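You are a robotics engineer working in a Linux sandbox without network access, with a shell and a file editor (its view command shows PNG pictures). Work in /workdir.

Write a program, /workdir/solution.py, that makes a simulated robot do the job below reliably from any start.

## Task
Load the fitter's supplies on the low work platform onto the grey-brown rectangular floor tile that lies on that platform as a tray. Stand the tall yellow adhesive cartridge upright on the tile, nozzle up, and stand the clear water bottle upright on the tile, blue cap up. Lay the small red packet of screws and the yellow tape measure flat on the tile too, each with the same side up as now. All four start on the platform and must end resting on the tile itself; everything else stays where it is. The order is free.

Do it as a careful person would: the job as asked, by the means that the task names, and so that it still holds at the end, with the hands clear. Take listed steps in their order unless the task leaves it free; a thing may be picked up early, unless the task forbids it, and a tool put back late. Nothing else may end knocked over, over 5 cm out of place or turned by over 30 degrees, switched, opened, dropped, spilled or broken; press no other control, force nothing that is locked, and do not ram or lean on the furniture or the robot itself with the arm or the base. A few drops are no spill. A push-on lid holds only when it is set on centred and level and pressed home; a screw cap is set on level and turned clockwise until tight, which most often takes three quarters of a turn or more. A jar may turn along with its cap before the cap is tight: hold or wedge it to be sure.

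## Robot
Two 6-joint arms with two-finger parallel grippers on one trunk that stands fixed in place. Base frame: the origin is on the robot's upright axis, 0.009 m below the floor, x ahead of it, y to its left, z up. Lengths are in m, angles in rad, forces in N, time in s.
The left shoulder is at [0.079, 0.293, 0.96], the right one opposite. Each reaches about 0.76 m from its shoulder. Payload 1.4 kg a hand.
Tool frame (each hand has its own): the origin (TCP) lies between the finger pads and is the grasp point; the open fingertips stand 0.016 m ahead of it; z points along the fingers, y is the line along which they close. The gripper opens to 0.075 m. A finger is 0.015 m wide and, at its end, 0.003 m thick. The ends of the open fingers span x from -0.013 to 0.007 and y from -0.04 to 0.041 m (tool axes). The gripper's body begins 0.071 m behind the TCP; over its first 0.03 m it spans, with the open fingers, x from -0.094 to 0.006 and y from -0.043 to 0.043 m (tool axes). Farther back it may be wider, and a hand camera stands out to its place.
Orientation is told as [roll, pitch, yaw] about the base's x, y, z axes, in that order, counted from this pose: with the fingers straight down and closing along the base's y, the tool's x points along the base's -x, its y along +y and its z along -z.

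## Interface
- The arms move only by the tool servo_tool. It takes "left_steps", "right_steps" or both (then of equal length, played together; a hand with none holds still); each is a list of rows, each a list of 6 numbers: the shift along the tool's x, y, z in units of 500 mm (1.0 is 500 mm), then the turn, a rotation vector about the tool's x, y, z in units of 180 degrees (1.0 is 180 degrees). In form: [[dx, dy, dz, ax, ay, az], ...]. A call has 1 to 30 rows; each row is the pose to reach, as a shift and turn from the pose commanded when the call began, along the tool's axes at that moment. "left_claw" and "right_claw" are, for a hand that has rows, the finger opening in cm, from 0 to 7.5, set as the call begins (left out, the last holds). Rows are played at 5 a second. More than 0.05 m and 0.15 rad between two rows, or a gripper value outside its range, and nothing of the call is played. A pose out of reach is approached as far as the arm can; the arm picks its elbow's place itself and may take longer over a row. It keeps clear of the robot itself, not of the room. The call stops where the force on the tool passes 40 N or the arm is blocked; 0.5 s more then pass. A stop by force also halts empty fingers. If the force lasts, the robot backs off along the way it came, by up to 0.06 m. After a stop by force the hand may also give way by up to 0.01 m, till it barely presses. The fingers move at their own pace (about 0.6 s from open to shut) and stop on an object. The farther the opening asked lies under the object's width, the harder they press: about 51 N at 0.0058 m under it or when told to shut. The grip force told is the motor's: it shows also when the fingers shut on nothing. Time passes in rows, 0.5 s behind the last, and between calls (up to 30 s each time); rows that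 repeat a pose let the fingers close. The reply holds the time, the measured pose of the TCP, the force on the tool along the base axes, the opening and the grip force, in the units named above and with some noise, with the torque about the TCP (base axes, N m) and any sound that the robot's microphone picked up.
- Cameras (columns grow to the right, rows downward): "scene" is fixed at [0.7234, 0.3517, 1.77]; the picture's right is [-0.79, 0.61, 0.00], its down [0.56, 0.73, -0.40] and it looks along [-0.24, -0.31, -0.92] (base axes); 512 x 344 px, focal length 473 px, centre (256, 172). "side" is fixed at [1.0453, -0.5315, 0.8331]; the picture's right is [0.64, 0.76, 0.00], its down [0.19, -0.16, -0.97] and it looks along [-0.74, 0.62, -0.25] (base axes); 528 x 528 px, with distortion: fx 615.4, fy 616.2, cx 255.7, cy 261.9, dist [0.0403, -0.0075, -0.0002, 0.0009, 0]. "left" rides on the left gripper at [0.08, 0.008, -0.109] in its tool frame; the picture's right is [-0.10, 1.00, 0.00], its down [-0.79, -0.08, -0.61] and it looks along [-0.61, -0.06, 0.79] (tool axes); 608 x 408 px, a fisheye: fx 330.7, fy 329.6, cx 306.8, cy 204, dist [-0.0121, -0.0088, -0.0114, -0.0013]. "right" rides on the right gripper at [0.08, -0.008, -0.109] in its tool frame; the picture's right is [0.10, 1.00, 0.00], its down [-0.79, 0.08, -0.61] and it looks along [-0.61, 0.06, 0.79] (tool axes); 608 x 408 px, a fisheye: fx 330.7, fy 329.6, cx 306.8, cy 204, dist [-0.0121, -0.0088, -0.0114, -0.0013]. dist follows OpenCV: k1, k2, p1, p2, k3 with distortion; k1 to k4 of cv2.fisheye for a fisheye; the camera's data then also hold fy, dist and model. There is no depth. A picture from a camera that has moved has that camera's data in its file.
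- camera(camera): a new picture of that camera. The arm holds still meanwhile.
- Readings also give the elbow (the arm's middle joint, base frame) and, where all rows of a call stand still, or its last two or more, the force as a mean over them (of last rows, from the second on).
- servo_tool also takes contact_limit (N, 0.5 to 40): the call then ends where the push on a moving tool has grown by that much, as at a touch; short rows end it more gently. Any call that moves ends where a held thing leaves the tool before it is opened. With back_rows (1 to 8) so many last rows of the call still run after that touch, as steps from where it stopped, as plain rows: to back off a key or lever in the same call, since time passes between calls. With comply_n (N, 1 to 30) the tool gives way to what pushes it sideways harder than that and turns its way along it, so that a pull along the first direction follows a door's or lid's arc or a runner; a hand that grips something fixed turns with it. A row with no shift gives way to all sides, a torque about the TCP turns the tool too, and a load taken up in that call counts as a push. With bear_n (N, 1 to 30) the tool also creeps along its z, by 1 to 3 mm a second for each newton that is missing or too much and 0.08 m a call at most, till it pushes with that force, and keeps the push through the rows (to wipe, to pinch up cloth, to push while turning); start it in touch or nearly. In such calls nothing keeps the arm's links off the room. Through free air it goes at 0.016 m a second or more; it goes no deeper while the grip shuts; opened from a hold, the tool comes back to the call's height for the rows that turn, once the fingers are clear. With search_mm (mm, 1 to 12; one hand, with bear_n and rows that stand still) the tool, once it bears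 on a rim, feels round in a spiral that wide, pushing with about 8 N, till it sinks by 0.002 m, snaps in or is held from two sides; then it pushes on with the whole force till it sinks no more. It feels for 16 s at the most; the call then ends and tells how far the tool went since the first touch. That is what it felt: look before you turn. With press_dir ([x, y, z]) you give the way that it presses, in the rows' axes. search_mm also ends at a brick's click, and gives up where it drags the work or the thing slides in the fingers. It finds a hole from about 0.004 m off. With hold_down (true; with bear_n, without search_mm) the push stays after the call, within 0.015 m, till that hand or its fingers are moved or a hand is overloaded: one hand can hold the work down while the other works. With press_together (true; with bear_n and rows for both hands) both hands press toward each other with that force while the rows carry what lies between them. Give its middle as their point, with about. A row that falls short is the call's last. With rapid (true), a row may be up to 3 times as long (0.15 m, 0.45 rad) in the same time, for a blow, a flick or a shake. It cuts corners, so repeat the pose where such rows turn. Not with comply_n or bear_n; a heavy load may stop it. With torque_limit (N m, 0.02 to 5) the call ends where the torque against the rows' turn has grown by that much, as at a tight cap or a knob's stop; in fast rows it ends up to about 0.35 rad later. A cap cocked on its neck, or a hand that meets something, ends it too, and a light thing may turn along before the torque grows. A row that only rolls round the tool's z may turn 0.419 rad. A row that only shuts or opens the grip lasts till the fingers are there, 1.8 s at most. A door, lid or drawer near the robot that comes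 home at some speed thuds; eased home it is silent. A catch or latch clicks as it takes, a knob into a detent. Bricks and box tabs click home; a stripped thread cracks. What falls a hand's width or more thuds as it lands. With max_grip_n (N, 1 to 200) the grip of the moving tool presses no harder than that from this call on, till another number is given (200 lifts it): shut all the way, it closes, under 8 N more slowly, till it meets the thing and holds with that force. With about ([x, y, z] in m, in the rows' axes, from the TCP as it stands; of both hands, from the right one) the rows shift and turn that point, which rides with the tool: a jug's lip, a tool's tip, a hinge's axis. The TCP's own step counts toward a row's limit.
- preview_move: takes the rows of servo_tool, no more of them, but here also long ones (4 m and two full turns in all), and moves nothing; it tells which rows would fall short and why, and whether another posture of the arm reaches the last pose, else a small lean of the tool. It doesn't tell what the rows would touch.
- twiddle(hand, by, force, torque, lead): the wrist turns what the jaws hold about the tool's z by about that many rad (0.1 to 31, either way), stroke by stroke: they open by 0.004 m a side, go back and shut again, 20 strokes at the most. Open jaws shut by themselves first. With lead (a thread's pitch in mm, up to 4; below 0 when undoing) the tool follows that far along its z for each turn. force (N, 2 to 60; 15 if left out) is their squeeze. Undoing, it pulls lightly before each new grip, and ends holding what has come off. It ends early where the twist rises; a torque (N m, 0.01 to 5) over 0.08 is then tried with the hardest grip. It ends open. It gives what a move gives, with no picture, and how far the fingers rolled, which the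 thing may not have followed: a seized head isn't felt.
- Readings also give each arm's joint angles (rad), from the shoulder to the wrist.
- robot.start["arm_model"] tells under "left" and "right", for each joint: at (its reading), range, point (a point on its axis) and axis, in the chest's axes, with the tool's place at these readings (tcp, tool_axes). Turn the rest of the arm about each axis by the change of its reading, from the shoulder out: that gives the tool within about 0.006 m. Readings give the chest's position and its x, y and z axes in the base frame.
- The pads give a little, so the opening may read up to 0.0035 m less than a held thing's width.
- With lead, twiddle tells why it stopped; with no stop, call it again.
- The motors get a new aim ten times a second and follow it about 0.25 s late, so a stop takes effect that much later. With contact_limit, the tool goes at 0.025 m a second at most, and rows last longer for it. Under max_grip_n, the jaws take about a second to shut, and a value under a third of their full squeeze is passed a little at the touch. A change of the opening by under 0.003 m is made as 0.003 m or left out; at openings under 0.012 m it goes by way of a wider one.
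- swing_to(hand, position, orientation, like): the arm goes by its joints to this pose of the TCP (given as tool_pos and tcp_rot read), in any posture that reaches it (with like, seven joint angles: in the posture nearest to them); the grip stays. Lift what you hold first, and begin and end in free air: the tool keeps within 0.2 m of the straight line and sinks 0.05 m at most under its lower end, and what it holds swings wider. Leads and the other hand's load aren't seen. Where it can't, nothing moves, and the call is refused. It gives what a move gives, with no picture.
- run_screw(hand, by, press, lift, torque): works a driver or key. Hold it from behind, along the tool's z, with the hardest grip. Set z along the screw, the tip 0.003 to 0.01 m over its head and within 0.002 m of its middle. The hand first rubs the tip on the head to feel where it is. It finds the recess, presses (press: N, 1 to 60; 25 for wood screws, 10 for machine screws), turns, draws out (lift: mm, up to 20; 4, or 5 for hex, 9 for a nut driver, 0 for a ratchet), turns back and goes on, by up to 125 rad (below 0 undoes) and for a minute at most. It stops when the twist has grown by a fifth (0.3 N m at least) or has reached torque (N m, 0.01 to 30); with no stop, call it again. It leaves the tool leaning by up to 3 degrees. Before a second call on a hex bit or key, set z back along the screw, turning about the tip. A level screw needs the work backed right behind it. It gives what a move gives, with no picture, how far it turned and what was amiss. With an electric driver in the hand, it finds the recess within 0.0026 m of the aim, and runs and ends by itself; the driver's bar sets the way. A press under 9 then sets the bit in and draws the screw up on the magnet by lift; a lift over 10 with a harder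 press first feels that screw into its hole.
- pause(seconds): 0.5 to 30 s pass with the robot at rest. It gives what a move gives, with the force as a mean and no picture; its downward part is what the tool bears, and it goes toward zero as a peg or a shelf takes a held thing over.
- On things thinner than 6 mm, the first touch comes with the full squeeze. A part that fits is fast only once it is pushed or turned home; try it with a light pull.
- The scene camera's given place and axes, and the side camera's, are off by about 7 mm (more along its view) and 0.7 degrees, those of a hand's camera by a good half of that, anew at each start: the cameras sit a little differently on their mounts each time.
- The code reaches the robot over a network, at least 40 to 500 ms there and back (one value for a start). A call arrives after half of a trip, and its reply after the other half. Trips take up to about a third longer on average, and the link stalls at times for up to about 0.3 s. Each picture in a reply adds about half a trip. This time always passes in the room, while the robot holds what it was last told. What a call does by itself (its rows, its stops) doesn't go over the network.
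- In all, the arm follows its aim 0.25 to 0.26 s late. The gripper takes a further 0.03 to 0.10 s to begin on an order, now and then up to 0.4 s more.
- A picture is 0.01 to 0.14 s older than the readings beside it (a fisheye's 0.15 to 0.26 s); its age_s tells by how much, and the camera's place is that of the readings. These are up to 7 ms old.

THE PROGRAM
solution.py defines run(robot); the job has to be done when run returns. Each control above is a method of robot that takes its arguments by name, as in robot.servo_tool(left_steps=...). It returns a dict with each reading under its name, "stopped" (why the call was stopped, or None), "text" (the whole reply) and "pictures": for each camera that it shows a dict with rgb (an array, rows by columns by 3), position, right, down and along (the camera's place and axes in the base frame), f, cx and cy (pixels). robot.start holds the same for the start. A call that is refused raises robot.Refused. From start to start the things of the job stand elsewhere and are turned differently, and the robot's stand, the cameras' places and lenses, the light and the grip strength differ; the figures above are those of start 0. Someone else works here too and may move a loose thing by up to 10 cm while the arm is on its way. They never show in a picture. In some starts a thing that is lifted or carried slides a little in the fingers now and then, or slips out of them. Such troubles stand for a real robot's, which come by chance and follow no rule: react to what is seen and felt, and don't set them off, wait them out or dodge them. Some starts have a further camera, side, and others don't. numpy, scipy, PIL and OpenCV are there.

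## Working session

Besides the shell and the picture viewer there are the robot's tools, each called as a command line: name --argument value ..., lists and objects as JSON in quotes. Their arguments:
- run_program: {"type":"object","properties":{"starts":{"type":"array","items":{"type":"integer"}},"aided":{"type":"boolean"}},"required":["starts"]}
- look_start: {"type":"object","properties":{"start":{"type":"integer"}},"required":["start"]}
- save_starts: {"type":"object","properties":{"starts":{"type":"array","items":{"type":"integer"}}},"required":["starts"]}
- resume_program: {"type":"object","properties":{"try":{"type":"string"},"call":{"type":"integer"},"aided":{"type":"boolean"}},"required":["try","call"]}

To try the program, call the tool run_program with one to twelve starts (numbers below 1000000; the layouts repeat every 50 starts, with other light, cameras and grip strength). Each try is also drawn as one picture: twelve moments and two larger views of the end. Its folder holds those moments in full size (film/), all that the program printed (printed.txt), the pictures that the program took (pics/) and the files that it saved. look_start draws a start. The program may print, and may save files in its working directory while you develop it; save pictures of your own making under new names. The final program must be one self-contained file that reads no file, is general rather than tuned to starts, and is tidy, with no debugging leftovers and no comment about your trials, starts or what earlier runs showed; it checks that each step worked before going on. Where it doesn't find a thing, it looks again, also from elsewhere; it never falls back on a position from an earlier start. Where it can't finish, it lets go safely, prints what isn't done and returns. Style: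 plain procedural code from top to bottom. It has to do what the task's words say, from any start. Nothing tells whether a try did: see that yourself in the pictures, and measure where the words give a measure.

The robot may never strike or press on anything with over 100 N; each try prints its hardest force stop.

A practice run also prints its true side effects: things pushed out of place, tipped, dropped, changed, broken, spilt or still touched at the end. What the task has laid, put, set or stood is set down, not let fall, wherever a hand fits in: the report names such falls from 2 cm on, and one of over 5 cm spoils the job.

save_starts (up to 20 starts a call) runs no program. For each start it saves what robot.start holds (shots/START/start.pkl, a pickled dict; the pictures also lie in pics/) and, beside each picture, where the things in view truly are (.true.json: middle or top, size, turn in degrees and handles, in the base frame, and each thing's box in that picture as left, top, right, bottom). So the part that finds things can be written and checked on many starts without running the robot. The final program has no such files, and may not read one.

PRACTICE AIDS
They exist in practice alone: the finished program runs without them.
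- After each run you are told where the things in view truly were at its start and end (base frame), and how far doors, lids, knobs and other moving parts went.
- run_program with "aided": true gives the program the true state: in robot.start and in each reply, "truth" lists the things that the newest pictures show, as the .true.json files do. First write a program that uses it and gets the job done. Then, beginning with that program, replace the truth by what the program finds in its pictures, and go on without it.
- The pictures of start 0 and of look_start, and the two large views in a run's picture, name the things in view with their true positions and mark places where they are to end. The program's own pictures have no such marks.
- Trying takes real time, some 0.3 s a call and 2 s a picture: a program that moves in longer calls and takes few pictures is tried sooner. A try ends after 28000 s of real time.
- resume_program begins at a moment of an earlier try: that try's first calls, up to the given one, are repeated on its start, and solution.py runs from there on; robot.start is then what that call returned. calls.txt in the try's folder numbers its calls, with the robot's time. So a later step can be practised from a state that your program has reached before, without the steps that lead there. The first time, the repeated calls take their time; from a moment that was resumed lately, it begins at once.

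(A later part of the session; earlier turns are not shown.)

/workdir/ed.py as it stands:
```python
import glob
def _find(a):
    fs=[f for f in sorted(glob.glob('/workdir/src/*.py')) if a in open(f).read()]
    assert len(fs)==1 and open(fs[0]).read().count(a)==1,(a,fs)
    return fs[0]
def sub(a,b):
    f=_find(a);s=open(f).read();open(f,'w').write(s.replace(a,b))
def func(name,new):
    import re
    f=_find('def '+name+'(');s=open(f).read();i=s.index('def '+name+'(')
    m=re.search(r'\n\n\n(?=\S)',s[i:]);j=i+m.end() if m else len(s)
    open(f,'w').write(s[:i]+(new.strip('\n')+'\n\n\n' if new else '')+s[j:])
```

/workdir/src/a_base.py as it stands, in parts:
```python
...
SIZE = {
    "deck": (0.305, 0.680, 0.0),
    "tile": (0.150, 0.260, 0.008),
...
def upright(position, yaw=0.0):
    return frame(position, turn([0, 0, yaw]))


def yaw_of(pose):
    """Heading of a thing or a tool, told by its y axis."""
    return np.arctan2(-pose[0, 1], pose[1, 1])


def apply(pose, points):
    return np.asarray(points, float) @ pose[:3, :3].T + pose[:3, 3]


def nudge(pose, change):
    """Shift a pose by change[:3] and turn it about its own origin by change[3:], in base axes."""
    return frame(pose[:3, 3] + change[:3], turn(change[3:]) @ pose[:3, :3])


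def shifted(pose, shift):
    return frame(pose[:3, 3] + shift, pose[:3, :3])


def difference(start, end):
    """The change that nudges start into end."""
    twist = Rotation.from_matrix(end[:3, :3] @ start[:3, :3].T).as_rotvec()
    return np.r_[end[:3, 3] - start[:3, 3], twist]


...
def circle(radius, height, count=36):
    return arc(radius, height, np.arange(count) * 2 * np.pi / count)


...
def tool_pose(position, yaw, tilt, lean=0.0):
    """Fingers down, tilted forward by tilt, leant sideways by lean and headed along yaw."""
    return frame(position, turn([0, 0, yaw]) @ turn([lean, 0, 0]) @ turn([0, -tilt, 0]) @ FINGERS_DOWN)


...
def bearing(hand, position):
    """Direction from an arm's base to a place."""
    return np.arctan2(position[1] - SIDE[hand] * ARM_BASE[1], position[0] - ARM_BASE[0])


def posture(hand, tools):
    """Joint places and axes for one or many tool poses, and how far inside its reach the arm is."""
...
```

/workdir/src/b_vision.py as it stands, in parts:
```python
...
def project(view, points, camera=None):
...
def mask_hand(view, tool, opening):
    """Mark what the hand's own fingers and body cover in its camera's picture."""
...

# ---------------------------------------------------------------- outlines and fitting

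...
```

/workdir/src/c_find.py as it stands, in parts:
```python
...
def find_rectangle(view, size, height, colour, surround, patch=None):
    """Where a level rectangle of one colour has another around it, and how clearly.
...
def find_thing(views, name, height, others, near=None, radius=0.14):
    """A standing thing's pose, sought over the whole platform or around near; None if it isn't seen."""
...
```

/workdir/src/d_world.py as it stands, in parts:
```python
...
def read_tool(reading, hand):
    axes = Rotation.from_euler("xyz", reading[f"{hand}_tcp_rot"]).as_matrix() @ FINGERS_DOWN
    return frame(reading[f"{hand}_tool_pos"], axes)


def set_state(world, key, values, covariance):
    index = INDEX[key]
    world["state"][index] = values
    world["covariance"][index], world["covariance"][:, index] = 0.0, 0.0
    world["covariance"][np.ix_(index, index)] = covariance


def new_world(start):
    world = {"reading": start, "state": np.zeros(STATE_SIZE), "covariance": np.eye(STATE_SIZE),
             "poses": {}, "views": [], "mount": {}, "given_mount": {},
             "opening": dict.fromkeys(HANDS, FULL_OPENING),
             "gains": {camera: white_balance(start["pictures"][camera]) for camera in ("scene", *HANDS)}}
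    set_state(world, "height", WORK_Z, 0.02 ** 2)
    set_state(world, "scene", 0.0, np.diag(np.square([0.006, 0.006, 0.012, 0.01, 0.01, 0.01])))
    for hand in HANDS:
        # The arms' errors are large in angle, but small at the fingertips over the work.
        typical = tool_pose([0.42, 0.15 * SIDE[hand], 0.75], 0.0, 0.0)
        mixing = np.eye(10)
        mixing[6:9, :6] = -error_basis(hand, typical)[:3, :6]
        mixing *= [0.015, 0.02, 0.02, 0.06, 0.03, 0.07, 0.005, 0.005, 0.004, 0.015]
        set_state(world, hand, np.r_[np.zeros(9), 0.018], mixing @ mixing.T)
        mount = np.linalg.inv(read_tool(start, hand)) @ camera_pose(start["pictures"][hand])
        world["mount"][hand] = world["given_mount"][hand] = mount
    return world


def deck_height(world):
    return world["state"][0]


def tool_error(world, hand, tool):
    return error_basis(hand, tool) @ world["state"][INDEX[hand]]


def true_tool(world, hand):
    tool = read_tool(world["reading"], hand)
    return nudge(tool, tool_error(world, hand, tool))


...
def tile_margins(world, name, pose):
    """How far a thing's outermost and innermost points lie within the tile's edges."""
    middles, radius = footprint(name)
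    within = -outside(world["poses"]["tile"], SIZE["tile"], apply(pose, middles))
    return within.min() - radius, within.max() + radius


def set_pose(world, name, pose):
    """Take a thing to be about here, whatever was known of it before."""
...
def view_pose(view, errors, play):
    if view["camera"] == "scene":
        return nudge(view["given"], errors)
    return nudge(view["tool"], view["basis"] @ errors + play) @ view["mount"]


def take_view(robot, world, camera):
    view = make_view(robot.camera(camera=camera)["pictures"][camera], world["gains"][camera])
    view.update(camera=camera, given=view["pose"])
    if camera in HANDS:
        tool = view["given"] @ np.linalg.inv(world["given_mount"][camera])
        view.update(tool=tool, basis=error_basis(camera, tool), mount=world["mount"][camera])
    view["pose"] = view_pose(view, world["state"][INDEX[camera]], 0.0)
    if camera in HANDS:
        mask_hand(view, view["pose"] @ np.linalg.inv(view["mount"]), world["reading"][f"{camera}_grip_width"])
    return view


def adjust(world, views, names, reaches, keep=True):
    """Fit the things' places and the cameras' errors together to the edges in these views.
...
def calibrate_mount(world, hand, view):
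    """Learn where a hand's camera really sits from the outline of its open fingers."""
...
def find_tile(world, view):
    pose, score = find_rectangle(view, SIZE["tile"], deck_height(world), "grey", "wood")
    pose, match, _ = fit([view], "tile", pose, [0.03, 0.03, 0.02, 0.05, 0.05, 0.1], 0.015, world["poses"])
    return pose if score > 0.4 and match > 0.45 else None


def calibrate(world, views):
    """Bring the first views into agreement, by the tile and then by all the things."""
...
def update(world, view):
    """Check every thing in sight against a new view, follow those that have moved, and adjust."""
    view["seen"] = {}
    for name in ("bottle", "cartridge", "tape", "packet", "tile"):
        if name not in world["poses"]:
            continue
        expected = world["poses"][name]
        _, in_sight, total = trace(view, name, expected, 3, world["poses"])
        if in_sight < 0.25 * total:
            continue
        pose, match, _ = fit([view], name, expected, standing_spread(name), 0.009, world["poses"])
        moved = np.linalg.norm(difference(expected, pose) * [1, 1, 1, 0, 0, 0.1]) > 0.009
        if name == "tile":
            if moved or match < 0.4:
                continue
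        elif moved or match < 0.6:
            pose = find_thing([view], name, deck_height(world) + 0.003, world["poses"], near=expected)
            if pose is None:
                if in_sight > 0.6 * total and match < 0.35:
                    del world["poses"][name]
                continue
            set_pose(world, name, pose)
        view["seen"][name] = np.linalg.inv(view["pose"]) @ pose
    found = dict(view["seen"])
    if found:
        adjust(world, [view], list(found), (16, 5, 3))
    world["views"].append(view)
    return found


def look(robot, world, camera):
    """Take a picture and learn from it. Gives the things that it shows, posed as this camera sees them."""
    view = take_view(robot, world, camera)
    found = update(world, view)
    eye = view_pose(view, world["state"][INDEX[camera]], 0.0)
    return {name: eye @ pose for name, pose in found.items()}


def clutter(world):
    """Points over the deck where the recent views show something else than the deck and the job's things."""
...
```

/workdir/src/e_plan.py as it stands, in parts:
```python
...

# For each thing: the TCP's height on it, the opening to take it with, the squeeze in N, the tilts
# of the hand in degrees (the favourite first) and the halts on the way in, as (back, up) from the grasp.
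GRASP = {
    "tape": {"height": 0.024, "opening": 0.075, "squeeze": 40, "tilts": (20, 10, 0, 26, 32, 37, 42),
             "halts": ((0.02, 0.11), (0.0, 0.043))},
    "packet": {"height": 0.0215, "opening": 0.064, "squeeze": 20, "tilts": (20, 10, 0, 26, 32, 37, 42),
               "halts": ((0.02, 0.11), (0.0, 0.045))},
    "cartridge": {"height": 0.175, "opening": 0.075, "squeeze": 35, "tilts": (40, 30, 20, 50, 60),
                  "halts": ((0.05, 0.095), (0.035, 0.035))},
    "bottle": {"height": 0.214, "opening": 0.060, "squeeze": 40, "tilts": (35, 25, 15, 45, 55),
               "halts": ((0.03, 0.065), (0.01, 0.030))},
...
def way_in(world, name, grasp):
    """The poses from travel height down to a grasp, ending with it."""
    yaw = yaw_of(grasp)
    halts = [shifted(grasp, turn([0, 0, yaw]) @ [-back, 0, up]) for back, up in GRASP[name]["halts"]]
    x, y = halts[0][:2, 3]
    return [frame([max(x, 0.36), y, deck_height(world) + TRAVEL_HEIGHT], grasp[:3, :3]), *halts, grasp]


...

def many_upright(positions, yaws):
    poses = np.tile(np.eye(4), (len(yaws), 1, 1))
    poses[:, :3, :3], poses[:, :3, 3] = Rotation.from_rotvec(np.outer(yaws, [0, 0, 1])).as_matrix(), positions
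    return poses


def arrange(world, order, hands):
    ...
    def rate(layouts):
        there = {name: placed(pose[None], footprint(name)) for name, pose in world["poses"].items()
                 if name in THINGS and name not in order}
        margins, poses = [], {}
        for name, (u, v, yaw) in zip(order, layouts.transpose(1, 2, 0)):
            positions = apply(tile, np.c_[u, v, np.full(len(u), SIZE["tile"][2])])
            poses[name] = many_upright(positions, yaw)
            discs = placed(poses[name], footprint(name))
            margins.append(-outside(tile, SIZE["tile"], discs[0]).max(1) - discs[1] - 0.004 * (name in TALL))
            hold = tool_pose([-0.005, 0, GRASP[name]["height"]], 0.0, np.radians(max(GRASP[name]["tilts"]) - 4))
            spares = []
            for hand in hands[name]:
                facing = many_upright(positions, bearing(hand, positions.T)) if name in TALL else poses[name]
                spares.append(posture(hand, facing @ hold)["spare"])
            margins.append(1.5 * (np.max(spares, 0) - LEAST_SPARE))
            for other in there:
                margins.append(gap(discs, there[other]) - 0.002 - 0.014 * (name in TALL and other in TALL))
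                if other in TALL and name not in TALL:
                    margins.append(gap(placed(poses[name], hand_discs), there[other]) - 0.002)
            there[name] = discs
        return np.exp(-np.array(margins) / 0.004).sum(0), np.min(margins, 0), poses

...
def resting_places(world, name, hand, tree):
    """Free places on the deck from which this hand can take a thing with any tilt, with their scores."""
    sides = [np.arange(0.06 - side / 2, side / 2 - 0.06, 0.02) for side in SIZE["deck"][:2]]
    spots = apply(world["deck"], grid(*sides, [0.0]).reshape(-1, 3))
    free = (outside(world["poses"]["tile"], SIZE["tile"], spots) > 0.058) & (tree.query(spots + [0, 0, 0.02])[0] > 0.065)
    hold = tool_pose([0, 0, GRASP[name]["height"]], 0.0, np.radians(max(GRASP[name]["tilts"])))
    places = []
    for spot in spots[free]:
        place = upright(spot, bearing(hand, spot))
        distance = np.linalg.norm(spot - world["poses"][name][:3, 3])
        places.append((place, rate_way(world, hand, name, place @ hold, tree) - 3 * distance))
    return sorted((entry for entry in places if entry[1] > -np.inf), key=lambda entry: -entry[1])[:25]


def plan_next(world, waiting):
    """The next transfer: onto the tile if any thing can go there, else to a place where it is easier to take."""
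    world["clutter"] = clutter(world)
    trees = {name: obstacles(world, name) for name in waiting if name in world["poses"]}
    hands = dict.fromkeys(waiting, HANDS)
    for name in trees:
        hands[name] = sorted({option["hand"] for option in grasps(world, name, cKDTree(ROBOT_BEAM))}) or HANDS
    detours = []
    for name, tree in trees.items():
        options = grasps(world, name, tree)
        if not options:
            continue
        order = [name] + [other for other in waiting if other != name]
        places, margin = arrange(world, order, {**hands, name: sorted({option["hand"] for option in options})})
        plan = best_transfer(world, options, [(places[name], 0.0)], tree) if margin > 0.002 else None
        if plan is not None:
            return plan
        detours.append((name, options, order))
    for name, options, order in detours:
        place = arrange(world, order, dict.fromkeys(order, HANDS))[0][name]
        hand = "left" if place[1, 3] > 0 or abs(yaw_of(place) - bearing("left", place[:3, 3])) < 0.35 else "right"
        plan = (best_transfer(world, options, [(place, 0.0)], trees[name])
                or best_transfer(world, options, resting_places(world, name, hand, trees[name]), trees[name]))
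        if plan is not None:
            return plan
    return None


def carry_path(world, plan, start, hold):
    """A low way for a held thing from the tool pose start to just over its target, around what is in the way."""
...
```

View /workdir/v/per_1.png

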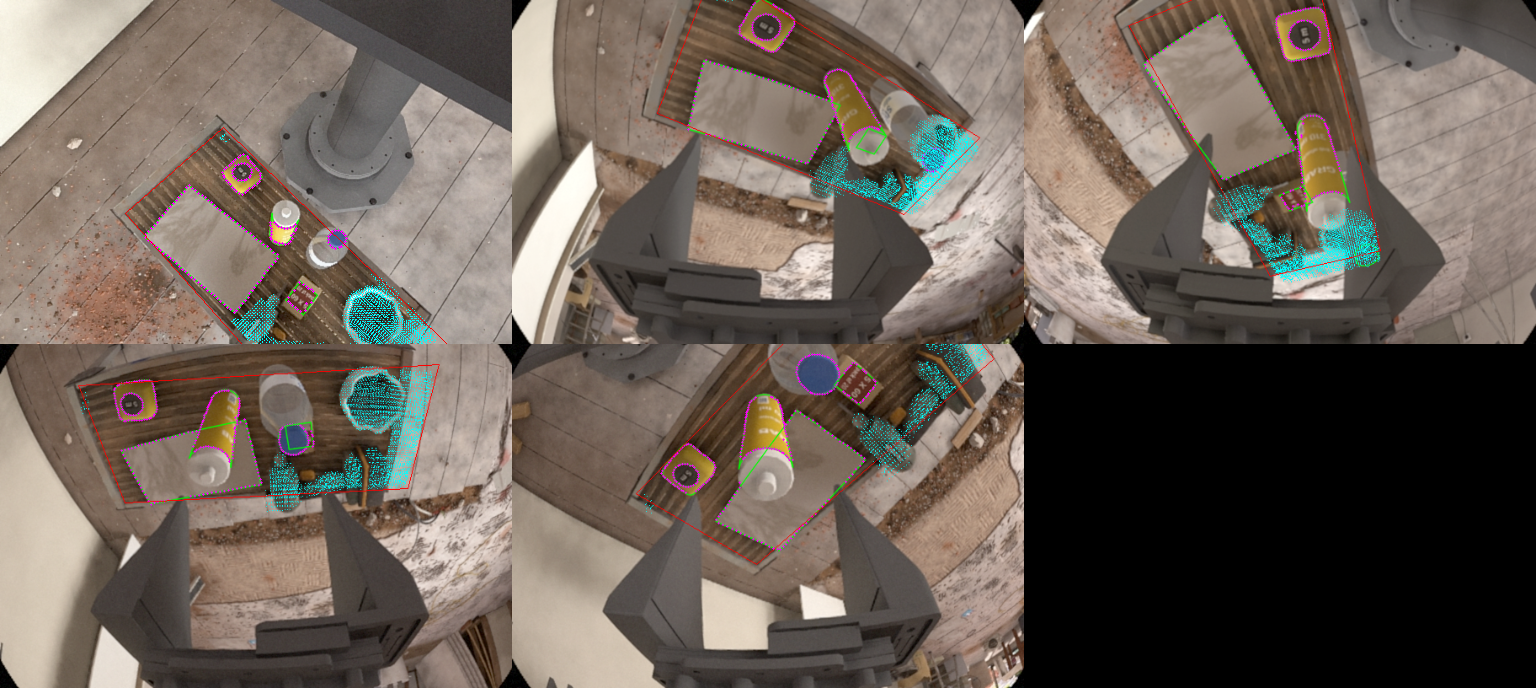

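```bash
cd /workdir && python - <<'EOF'
from ed import *
sub('"deck": (0.305, 0.680, 0.0)','"deck": (0.300, 0.600, 0.0)')
sub('''        mask_hand(view, view["pose"] @ np.linalg.inv(view["mount"]), world["reading"][f"{camera}_grip_width"])
    return view''','''        mask_hand(view, view["pose"] @ np.linalg.inv(view["mount"]), world["reading"][f"{camera}_grip_width"])
    for hand in HANDS:
        if hand != camera:
            mask_arm(view, hand, true_tool(world, hand))
    return view''')
sub('''# ---------------------------------------------------------------- outlines and fitting''','''def mask_arm(view, hand, tool):
    """Mark what an arm covers in another camera's picture."""
    chain = [*posture(hand, tool)["points"], *apply(tool, [[0.07, 0, -0.12], [-0.05, 0, -0.08], [0, 0, -0.02]])]
    covered = np.zeros(view["open"].shape, np.uint8)
    for point in np.vstack([np.linspace(start, end, 8) for start, end in zip(chain, chain[1:])]):
        depth = (point - view["pose"][:3, 3]) @ view["pose"][:3, 2]
        if depth > 0.05:
            cv2.circle(covered, project(view, point).astype(int).tolist(), int(0.06 * view["focal"][0] / depth), 1, -1)
    view["open"] = view["open"] * (1 - covered)


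# ---------------------------------------------------------------- outlines and fitting''')
sub('''             "opening": dict.fromkeys(HANDS, FULL_OPENING),
''','')
sub('''    world["views"].append(view)
    return found
''','''    return found
''')
func('look','''
def look(robot, world, camera):
    """Take a picture and learn from it. The view's "shows" holds the things as this camera sees them."""
    view = take_view(robot, world, camera)
    found = update(world, view)
    eye = view_pose(view, world["state"][INDEX[camera]], 0.0)
    view["shows"] = {name: eye @ pose for name, pose in found.items()}
    return view
''')
sub('''        hand = "left" if place[1, 3] > 0 or abs(yaw_of(place) - bearing("left", place[:3, 3])) < 0.35 else "right"
''','''        hand = max(HANDS, key=lambda arm: posture(arm, place @ stretched_hold(name))["spare"])
''')
sub('''def many_upright(''','''def stretched_hold(name):
    """The hold on a thing with which an arm reaches about farthest."""
    return tool_pose([-0.005, 0, GRASP[name]["height"]], 0.0, np.radians(max(GRASP[name]["tilts"]) - 4))


def many_upright(''')
sub('''            hold = tool_pose([-0.005, 0, GRASP[name]["height"]], 0.0, np.radians(max(GRASP[name]["tilts"]) - 4))
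''','')
sub('facing @ hold)','facing @ stretched_hold(name))')
sub('''    hold = tool_pose([0, 0, GRASP[name]["height"]], 0.0, np.radians(max(GRASP[name]["tilts"])))
    places = []''','''    places = []''')
sub('place @ hold, tree) - 3','place @ stretched_hold(name), tree) - 3')
sub('if margin > 0.002 else','if margin > 0.004 else')
EOF
cat > src/f_move.py <<'EOF'
# ---------------------------------------------------------------- moving

BRISK, CAREFUL, GENTLE = 0.030, 0.016, 0.009  # mean length of a row; it turns by 3.2 rad for each metre


def play(robot, world, hand, rows, **options):
    """Play rows with one hand. Tells whether they ran to their end."""
    world["reading"] = robot.servo_tool(**{f"{hand}_steps": np.asarray(rows).tolist()}, **options)
    return not world["reading"]["stopped"]


def set_grip(robot, world, hand, opening, squeeze=200):
    """Move the fingers of a hand that stands still. Gives the opening that they come to."""
    play(robot, world, hand, np.zeros((7, 6)), max_grip_n=squeeze, **{f"{hand}_claw": round(100 * opening, 2)})
    return world["reading"][f"{hand}_grip_width"]


def step_to(robot, world, hand, pose, pace):
    """One straight, eased move from where the hand is toward a true pose. Tells whether it ran through."""
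    now, goal = read_tool(world["reading"], hand), pose
    for _ in range(3):
        goal = nudge(pose, -tool_error(world, hand, goal))
    shift, twist = difference(now, goal).reshape(2, 3) @ now[:3, :3]
    needed = max(np.linalg.norm(shift), np.linalg.norm(twist) / 3.2, 1e-6) / pace
    shares = np.linspace(0, 1, min(int(needed), 28) + 2)[1:]
    shares = np.r_[shares ** 2 * (3 - 2 * shares), 1.0] * min(1.0, 29 / needed)
    return play(robot, world, hand, np.outer(shares, np.r_[shift / 0.5, twist / np.pi]))


def miss(world, hand, pose):
    """How far a hand is from a pose, counting a turn by what it does at the fingers."""
    return np.linalg.norm(difference(true_tool(world, hand), pose) * [1, 1, 0.5, 0.05, 0.05, 0.05])


def go(robot, world, hand, pose, tolerance=0.015, pace=BRISK):
    """Bring a hand to a true pose, making up for the joints' friction. False if something holds it back."""
    for _ in range(7):
        if miss(world, hand, pose) < tolerance:
            return True
        if not step_to(robot, world, hand, pose, pace) or np.linalg.norm(world["reading"][f"{hand}_force"]) > 28:
            return False
    return miss(world, hand, pose) < tolerance + 0.004


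def descend(robot, world, hand, pose, stride):
    """Go down to a pose in short strides, until it is reached or the hand meets something.

    Gives the height that is left, or None if a call was stopped.
    """
    start, shortfall = true_tool(world, hand), 0.0
    length = np.linalg.norm(pose[:3, 3] - start[:3, 3])
    direction = (pose[:3, 3] - start[:3, 3]) / length
    done, moving = 0.0, False
    while done < length - 0.0015 and shortfall < (0.005 if moving else 0.025):
        aim = min(done + stride, length)
        if not step_to(robot, world, hand, shifted(pose, (aim - length) * direction), GENTLE):
            return None
        before, done = done, (true_tool(world, hand)[:3, 3] - start[:3, 3]) @ direction
        if done - before > 0.6 * (aim - before):
            moving, shortfall = True, 0.0
        else:
            shortfall += aim - done
    return true_tool(world, hand)[2, 3] - pose[2, 3]


def gate(hand):
    """The pose by which a hand passes between its parking place and the work."""
    return tool_pose([0.37, 0.30 * SIDE[hand], 0.85], 0.0, 0.1)


def travel(robot, world, hand, pose):
    """Bring a hand that is parked or at travel height to a pose at that height, with the other one parked."""
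    park(robot, world, next(other for other in HANDS if other != hand))
    if true_tool(world, hand)[1, 3] * SIDE[hand] > 0.40:
        go(robot, world, hand, gate(hand), 0.03)
    return go(robot, world, hand, pose)


def park(robot, world, hand):
    """Raise an empty hand and take it aside, out of the scene camera's view of the platform."""
    tool = true_tool(world, hand)
    if tool[1, 3] * SIDE[hand] < 0.48:
        go(robot, world, hand, shifted(tool, [0, 0, max(deck_height(world) + TRAVEL_HEIGHT - tool[2, 3], 0)]))
        go(robot, world, hand, gate(hand), 0.03)
        go(robot, world, hand, tool_pose([0.28, 0.52 * SIDE[hand], 0.86], np.pi / 4 * SIDE[hand], 0.0), 0.03)


EOF
cat > src/g_task.py <<'EOF'
# ---------------------------------------------------------------- surveying

def viewpoints(world, hand, variant):
    """Two poses from which a hand's camera overlooks the work; each variant gives other ones."""
    x, y = world["poses"]["tile"][:2, 3]
    side, shift = SIDE[hand], (0.0, 0.07, -0.07)[variant % 3]
    return [tool_pose([x - back, y + left + shift, deck_height(world) + up], np.radians(yaw), np.radians(tilt))
            for back, left, up, yaw, tilt in ((0.17, 0.08 + 0.10 * side, 0.36, -10 * side, 5),
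                                              (0.13, 0.06 + 0.08 * side, 0.32, -55 * side, 0))]


def first_survey(robot, world, variant):
    """Calibrate the cameras and the arms, and find the platform and the things. Tells whether it worked."""
    for hand in HANDS:
        park(robot, world, hand)
    scene = take_view(robot, world, "scene")
    tile = find_tile(world, scene)
    if tile is None:
        return False
    set_state(world, "height", tile[2, 3], 0.02 ** 2)
    set_pose(world, "tile", tile)
    views = [scene]
    for hand in HANDS:
        calibrate_mount(world, hand, take_view(robot, world, hand))
        for pose in viewpoints(world, hand, variant):
            travel(robot, world, hand, pose)
            views.append(take_view(robot, world, hand))
    if not calibrate(world, views):
        return False
    world["views"] = views
    world["deck"] = find_rectangle(scene, SIZE["deck"], deck_height(world), "wood", "grey", world["poses"]["tile"])[0]
    return True


def survey(robot, world, stations):
    """Look from these stations (hand and pose) and with the scene camera, and seek the things that are lost."""
    views = []
    for hand, pose in stations:
        travel(robot, world, hand, pose)
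        views.append(look(robot, world, hand))
    for hand in HANDS:
        park(robot, world, hand)
    views.append(look(robot, world, "scene"))
    for name in THINGS:
        if name not in world["poses"] or not any(name in view["shows"] for view in views):
            world["poses"].pop(name, None)
            pose = find_thing(views, name, deck_height(world) + 0.004, world["poses"])
            if pose is not None:
                set_pose(world, name, pose)
    world["views"] = world["views"][-10:] + views


def full_survey(robot, world, variant):
    survey(robot, world, [(hand, pose) for hand in HANDS for pose in viewpoints(world, hand, variant)])


# ---------------------------------------------------------------- one transfer

def disturbed(world, before):
    """Whether a thing has left the pose that it had before."""
    return any(name not in world["poses"]
               or np.linalg.norm(difference(pose, world["poses"][name]) * [1, 1, 0, 0, 0, 0.05]) > 0.012
               for name, pose in before.items())


def withdraw(robot, world, hand, name, grasp):
    """Leave a grasp, or the way to it, upward to travel height."""
    for pose in way_in(world, name, grasp)[-2::-1]:
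        if pose[2, 3] > true_tool(world, hand)[2, 3] + 0.005:
            go(robot, world, hand, pose, 0.006, CAREFUL)


def reach(robot, world, plan):
    """Close in on a thing, looking at each halt, till the open fingers are around it. Tells whether they are."""
    name, hand, before = plan["name"], plan["hand"], dict(world["poses"])
    grasp = before[name] @ plan["grasp"]
    if not travel(robot, world, hand, way_in(world, name, grasp)[0]):
        return False
    look(robot, world, "scene")
    for halt, tolerance in ((1, 0.005), (2, 0.002)):
        if disturbed(world, before) or not go(robot, world, hand, way_in(world, name, grasp)[halt], tolerance, CAREFUL):
            return False
        shows = look(robot, world, hand)["shows"]
        if name in shows:
            grasp = upright([*shows[name][:2, 3], world["poses"][name][2, 3]], yaw_of(shows[name])) @ plan["grasp"]
    if name not in shows or disturbed(world, before):
        return False
    if GRASP[name]["opening"] < FULL_OPENING:
        set_grip(robot, world, hand, GRASP[name]["opening"])
    left = descend(robot, world, hand, grasp, 0.008)
    return left is not None and left < 0.005


def holds(world, hand, name):
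    return abs(world["reading"][f"{hand}_grip_width"] + 0.002 - GRASP[name]["width"]) < 0.006


def carry(robot, world, plan, hold):
    """Lift a held thing, take it over its target and lower it till it stands. Tells whether it got there."""
    name, hand = plan["name"], plan["hand"]
    path = carry_path(world, plan, true_tool(world, hand), hold)
    if path is None:
        return False
    for pose, tolerance in zip(path, (0.003, 0.008, 0.004)):
        if not go(robot, world, hand, pose, tolerance, GENTLE) or not holds(world, hand, name):
            return False
    left = descend(robot, world, hand, shifted(plan["target"] @ hold, [0, 0, -0.008]), 0.004)
    return left is not None and holds(world, hand, name)


def transfer(robot, world, plan):
    """Take a thing and set it down at the plan's target. The hand ends open and at travel height."""
    name, hand = plan["name"], plan["hand"]
    grasp = world["poses"][name] @ plan["grasp"]
    if reach(robot, world, plan):
        set_grip(robot, world, hand, 0.0, GRASP[name]["squeeze"])
        if holds(world, hand, name):
            pose = world["poses"].pop(name)
            # The closing fingers have centred the thing between them.
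            offset = (np.linalg.inv(pose) @ true_tool(world, hand))[:3, 3] - plan["hold"][:3, 3]
            closing = plan["hold"][:3, 1]
            hold = shifted(plan["hold"], offset - closing * (closing @ offset))
            if not carry(robot, world, plan, hold) and holds(world, hand, name):
                descend(robot, world, hand, shifted(true_tool(world, hand), [0, 0, -0.3]), 0.004)
            pose = true_tool(world, hand) @ np.linalg.inv(hold)
            set_pose(world, name, pose if name not in TALL else upright(pose[:3, 3]))
        grasp = true_tool(world, hand)
        set_grip(robot, world, hand, GRASP[name]["opening"])
    withdraw(robot, world, hand, name, grasp)
    if world["reading"][f"{hand}_grip_width"] < FULL_OPENING - 0.002:
        set_grip(robot, world, hand, FULL_OPENING)


# ---------------------------------------------------------------- the job

def unfinished(world):
    return [name for name in THINGS
            if name not in world["poses"] or tile_margins(world, name, world["poses"][name])[0] < -0.001]


def load_tile(robot, world):
    if not any(first_survey(robot, world, variant) for variant in range(3)):
        return
    setbacks = 0
    for _ in range(16):
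        waiting = unfinished(world)
        if not waiting or setbacks > 3:
            return
        lost = any(name not in world["poses"] for name in waiting)
        plan = None if lost and setbacks < 2 else plan_next(world, waiting)
        if plan is None:
            setbacks += 1
            full_survey(robot, world, setbacks)
        else:
            setbacks = 0
            transfer(robot, world, plan)
            survey(robot, world, [(plan["hand"], viewpoints(world, plan["hand"], 0)[0])])


def run(robot):
    world = new_world(robot.start)
    load_tile(robot, world)
    for hand in HANDS:
        park(robot, world, hand)
    waiting = unfinished(world)
    print(f"Not on the tile: {', '.join(waiting)}." if waiting else "All four things are on the tile.")
EOF
python - <<'EOF'
import sys; sys.path.insert(0,'/workdir')
from ed import *
sub('''# For each thing: the TCP's height on it, the opening to take it with, the squeeze in N, the tilts
# of the hand in degrees (the favourite first) and the halts on the way in, as (back, up) from the grasp.''','''# For each thing: the TCP's height on it, its width there, the opening to take it with, the squeeze in N, the
# tilts of the hand in degrees (the favourite first) and the halts on the way in, as (back, up) from the grasp.''')
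sub('"height": 0.024, ','"height": 0.024, "width": 0.069, ')
sub('"height": 0.0215, ','"height": 0.0215, "width": 0.050, ')
sub('"height": 0.175, ','"height": 0.175, "width": 0.047, ')
sub('"height": 0.214, ','"height": 0.214, "width": 0.029, ')
EOF
cat > devtail.py <<'EOF'


# ---- development logging (not part of the final program)
import pickle as _pickle, time as _time, traceback as _tb
_LOG, _NOTES = [], []


class _Proxy:
    def __init__(self, robot):
        self._robot, self.Refused = robot, robot.Refused
        self.start = {k: v for k, v in robot.start.items() if k != "truth"}
        _LOG.append(("start", {}, robot.start))

    def __getattr__(self, name):
        def call(**kwargs):
            reply = getattr(self._robot, name)(**kwargs)
            _LOG.append((name, kwargs, reply))
            return {k: v for k, v in reply.items() if k != "truth"}
        return call


def _brief(x):
    if isinstance(x, np.ndarray) and x.shape == (4, 4):
        return "[%.0f %.0f %.0f y%.0f t%.0f]" % (*(1000 * x[:3, 3]), np.degrees(yaw_of(x)), np.degrees(np.arccos(min(abs(x[2, 2]), 1))))
    if isinstance(x, dict):
        if "colours" in x:
            return "view(" + " ".join(k[:2] + _brief(v) for k, v in x.get("shows", {}).items()) + ")"
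        if "reading" in x:
            return ""
        return "{" + " ".join(f"{k}:{_brief(v)}" for k, v in x.items()) + "}"
    if isinstance(x, (list, tuple)):
        return "(" + " ".join(_brief(v) for v in x[:6]) + ")"
    if isinstance(x, (float, np.floating)):
        return "%.4f" % x
    if isinstance(x, (str, bool, np.bool_, int)) or x is None:
        return str(x)
    return ""


def _wrap(name):
    inner = globals()[name]

    def outer(*args, **kwargs):
        first, t = len(_LOG), _time.process_time()
        result = inner(*args, **kwargs)
        world = next((a for a in args if isinstance(a, dict) and "reading" in a), None)
        shown = [a["name"] if isinstance(a, dict) and "grasp" in a else a for a in args]
        text = f"{first}-{len(_LOG) - 1} {name} {' '.join(filter(None, map(_brief, shown)))} -> {_brief(result)} ({_time.process_time() - t:.0f}s)"
        _NOTES.append((len(_LOG) - 1, name, text, dict(world["poses"]) if world else None, world["state"].copy() if world else None))
        return result
    globals()[name] = outer


for _name in WRAPPED:
    if _name in globals():
        _wrap(_name)
_run = run


def run(robot):
    try:
        _run(_Proxy(robot))
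    except Exception:
        print(_tb.format_exc()[-900:])
    _pickle.dump(_LOG, open("log.pkl", "wb"))
    _pickle.dump(_NOTES, open("notes.pkl", "wb"))
    open("notes.txt", "w").write("\n".join(n[2] for n in _NOTES) + "\n")
EOF
cat > build.py <<'EOF'
import glob,sys
s=''.join(open(f).read() for f in sorted(glob.glob('/workdir/src/*.py'))).rstrip('\n')+'\n'
W="first_survey calibrate_mount survey look plan_next reach carry carry_path transfer descend set_grip unfinished check_hold right_up find_fallen".split()
if 'final' not in sys.argv: s+=open('/workdir/devtail.py').read().replace('WRAPPED',repr(W))
open('/workdir/solution.py','w').write(s);compile(s,'s','exec');print(len(s.splitlines()),'lines')
EOF
python build.py; python t_per.py runs/003_start1 runs/003_start3; df -h /workdir | tail -1
```

```text
1315 lines
runs/003_start1 [np.True_, np.True_] True 12.6s  ti(-0 1 1 -0.3°) bo(-1 3 1) ca(-0 2 1) ta(-1 1 1 0.1°) pa(-1 1 1 -0.1°)
  deck [0.535 0.01 ] -10.0 0.45 7128 0.8s [([0.539, 0.004, 0.441], -101.0)]
runs/003_start3 [np.True_, np.True_] True 12.1s  ti(5 -5 -1 0.2°) bo(3 -5 -0) ca(4 -6 -0) ta(4 -7 -0 1.2°) pa(2 -6 -0 0.4°)
  deck [0.495 0.06 ] -10.0 0.53 8768 0.8s [([0.5, 0.066, 0.438], -95.0)]
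/dev/vda        252G  5.1G   77G   7% /
```

run_program --starts '[0]' --aided true

```text
start 0: the program ran to its end; ended at 348 s after 187 calls; force stops 0; side effects: none; picture: runs/004_start0/film.png
truly, at the start (base frame, m): grab adhesive cartridge middle [0.429, 0.064, 0.624], turned -69.0 degrees; old floor tile middle [0.59, -0.101, 0.513], turned 93.0 degrees; water bottle middle [0.425, 0.166, 0.619], turned 119.0 degrees; long screws packet middle [0.518, 0.188, 0.522], turned 91.0 degrees; tape measure middle [0.445, -0.1, 0.527], turned -136.0 degrees; tape hook middle [0.413, -0.09, 0.527], slid to -0.0 (shut 0.0, open 0.055); wall plug middle [0.434, 0.274, 0.514], turned -87.0 degrees; wall plug middle [0.443, 0.275, 0.514], turned -90.0 degrees; open bag of wall plugs middle [0.466, 0.292, 0.53], turned -2.0 degrees; wall plug middle [0.453, 0.275, 0.514], turned -93.0 degrees; wall plug middle [0.462, 0.275, 0.514], turned -90.0 degrees; wall plug middle [0.471, 0.275, 0.514], turned -87.0 degrees; wall plug middle [0.434, 0.308, 0.514], turned -92.0 degrees; wall plug middle [0.48, 0.275, 0.514], turned -87.0 degrees; wall plug middle [0.443, 0.309, 0.514], turned -92.0 degrees; wall plug middle [0.452, 0.309, 0.514], turned -88.0 degrees
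truly, at the end (base frame, m): grab adhesive cartridge middle [0.628, -0.046, 0.632], turned -88.0 degrees; old floor tile middle [0.59, -0.101, 0.513], turned 93.0 degrees; water bottle middle [0.631, -0.167, 0.627], turned 80.0 degrees; long screws packet middle [0.568, -0.017, 0.53], turned 67.0 degrees; tape measure middle [0.574, -0.111, 0.535], turned -140.0 degrees; wall plug middle [0.434, 0.308, 0.514], turned -92.0 degrees; wall plug middle [0.443, 0.309, 0.514], turned -92.0 degrees; wall plug middle [0.452, 0.309, 0.514], turned -88.0 degrees; wall plug middle [0.462, 0.309, 0.514], turned -87.0 degrees; open bag of wall plugs middle [0.466, 0.292, 0.53], turned -2.0 degrees; wall plug middle [0.471, 0.309, 0.514], turned -89.0 degrees; wall plug middle [0.434, 0.274, 0.514], turned -87.0 degrees; wall plug middle [0.48, 0.309, 0.514], turned -92.0 degrees
truly, parts that move: tape hook slides from 0 (shut) to 55 (open) mm: -0 at the start, -0 to -0 on the way, -0 at the end; hop-up right leg lock slides from 0 (shut) to 7 (open) mm: -0 at the start, -0 to -0 on the way, -0 at the end; impact driver chuck turns from 0 (shut) to 360 (open) degrees: -0 at the start, -19.3 to -0 on the way, -19.3 at the end; impact driver direction switch turns from 0 (shut) to 50 (open) degrees: 0 at the start, 0 to 0 on the way, 0 at the end; impact driver trigger slides from 0 (shut) to 7 (open) mm: -0 at the start, -0 to -0 on the way, -0 at the end; hop-up right leg frame turns from 0 (shut) to 95 (open) degrees: -0 at the start, -0 to -0 on the way, -0 at the end
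All four things are on the tile.
```

```bash
cd /workdir && cut -c1-190 runs/004_start0/notes.txt | grep -v " look "
```

```text
7-6 calibrate_mount right view() -> True (0s)
13-12 calibrate_mount left view() -> True (0s)
1-20 first_survey 0 -> True (12s)
21-20 unfinished  -> (tape cartridge bottle packet) (0s)
21-20 plan_next (tape cartridge bottle packet) -> {name:tape hand:right grasp:[-7 0 24 y-0 t26] score:-0.4223 hold:[-7 0 24 y-0 t26] target:[576 -121 517 y38 t0]} (2s)
31-36 descend right [442 -111 533 y42 t26] 0.0080 -> -0.0006 (0s)
21-36 reach tape -> True (0s)
37-37 set_grip right 0.0000 40 -> 0.0678 (0s)
38-37 carry_path tape [441 -111 532 y42 t26] [-9 0 23 y-0 t26] -> ([441 -111 564 y42 t26] [505 -119 564 y40 t26] [569 -127 564 y38 t26]) (0s)
44-50 descend right [569 -127 532 y38 t26] 0.0040 -> 0.0094 (0s)
38-50 carry tape [-9 0 23 y-0 t26] -> True (0s)
51-51 set_grip right 0.0750 -> 0.0750 (0s)
21-54 transfer tape -> None (0s)
55-59 survey ((right [425 -126 868 y10 t5])) -> None (0s)
60-59 unfinished  -> (cartridge bottle packet) (0s)
60-59 plan_next (cartridge bottle packet) -> {name:cartridge hand:right grasp:[-1 -1 175 y44 t40] score:-0.1344 hold:[-1 -1 175 y44 t40] target:[628 -59 516 y-21 t0]} (2s)
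69-74 descend right [431 57 684 y44 t40] 0.0080 -> 0.0004 (0s)
60-74 reach cartridge -> True (0s)
75-75 set_grip right 0.0000 35 -> 0.0470 (0s)
76-75 carry_path cartridge [431 57 685 y44 t40] [-2 -2 176 y44 t40] -> ([431 57 717 y44 t40] [528 38 717 y34 t40] [625 -60 717 y23 t40]) (0s)
83-89 descend right [625 -60 684 y23 t40] 0.0040 -> 0.0103 (0s)
76-89 carry cartridge [-2 -2 176 y44 t40] -> True (0s)
90-90 set_grip right 0.0750 -> 0.0750 (0s)
60-95 transfer cartridge -> None (0s)
96-100 survey ((right [425 -126 869 y10 t5])) -> None (0s)
101-100 unfinished  -> (bottle packet) (0s)
101-100 plan_next (bottle packet) -> {name:bottle hand:right grasp:[-1 -2 214 y51 t35] score:-0.1178 hold:[-1 -2 214 y51 t35] target:[625 -185 516 y-40 t0]} (1s)
109-109 set_grip right 0.0600 -> 0.0601 (0s)
110-113 descend right [427 161 723 y51 t35] 0.0080 -> 0.0007 (0s)
101-113 reach bottle -> True (0s)
114-114 set_grip right 0.0000 40 -> 0.0323 (0s)
115-114 carry_path bottle [429 164 724 y51 t35] [0 0 214 y51 t35] -> ([429 164 783 y51 t35] [527 -11 783 y31 t35] [626 -185 783 y11 t35]) (0s)
122-137 descend right [626 -185 723 y11 t35] 0.0040 -> 0.0060 (0s)
115-137 carry bottle [0 0 214 y51 t35] -> True (0s)
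138-138 set_grip right 0.0600 -> 0.0598 (0s)
143-143 set_grip right 0.0750 -> 0.0748 (0s)
101-143 transfer bottle -> None (1s)
144-148 survey ((right [425 -126 869 y10 t5])) -> None (0s)
149-148 unfinished  -> (packet) (0s)
149-148 plan_next (packet) -> {name:packet hand:left grasp:[-21 0 27 y-0 t43] score:-4.0780 hold:[-21 0 22 y-0 t42] target:[562 -19 516 y-21 t0]} (2s)
158-158 set_grip left 0.0640 -> 0.0640 (0s)
159-164 descend left [497 183 536 y1 t43] 0.0080 -> -0.0002 (0s)
149-164 reach packet -> True (0s)
165-165 set_grip left 0.0000 20 -> 0.0504 (0s)
166-165 carry_path packet [496 185 536 y1 t43] [-23 0 27 y-0 t42] -> ([496 185 568 y1 t43] [438 47 568 y-10 t42] [540 -11 568 y-21 t42]) (0s)
171-176 descend left [540 -11 535 y-21 t42] 0.0040 -> 0.0155 (0s)
166-176 carry packet [-23 0 27 y-0 t42] -> True (0s)
177-177 set_grip left 0.0640 -> 0.0643 (0s)
182-182 set_grip left 0.0750 -> 0.0750 (0s)
149-182 transfer packet -> None (1s)
183-187 survey ((left [424 72 869 y-10 t5])) -> None (0s)
188-187 unfinished  -> () (0s)
188-187 unfinished  -> () (0s)
```

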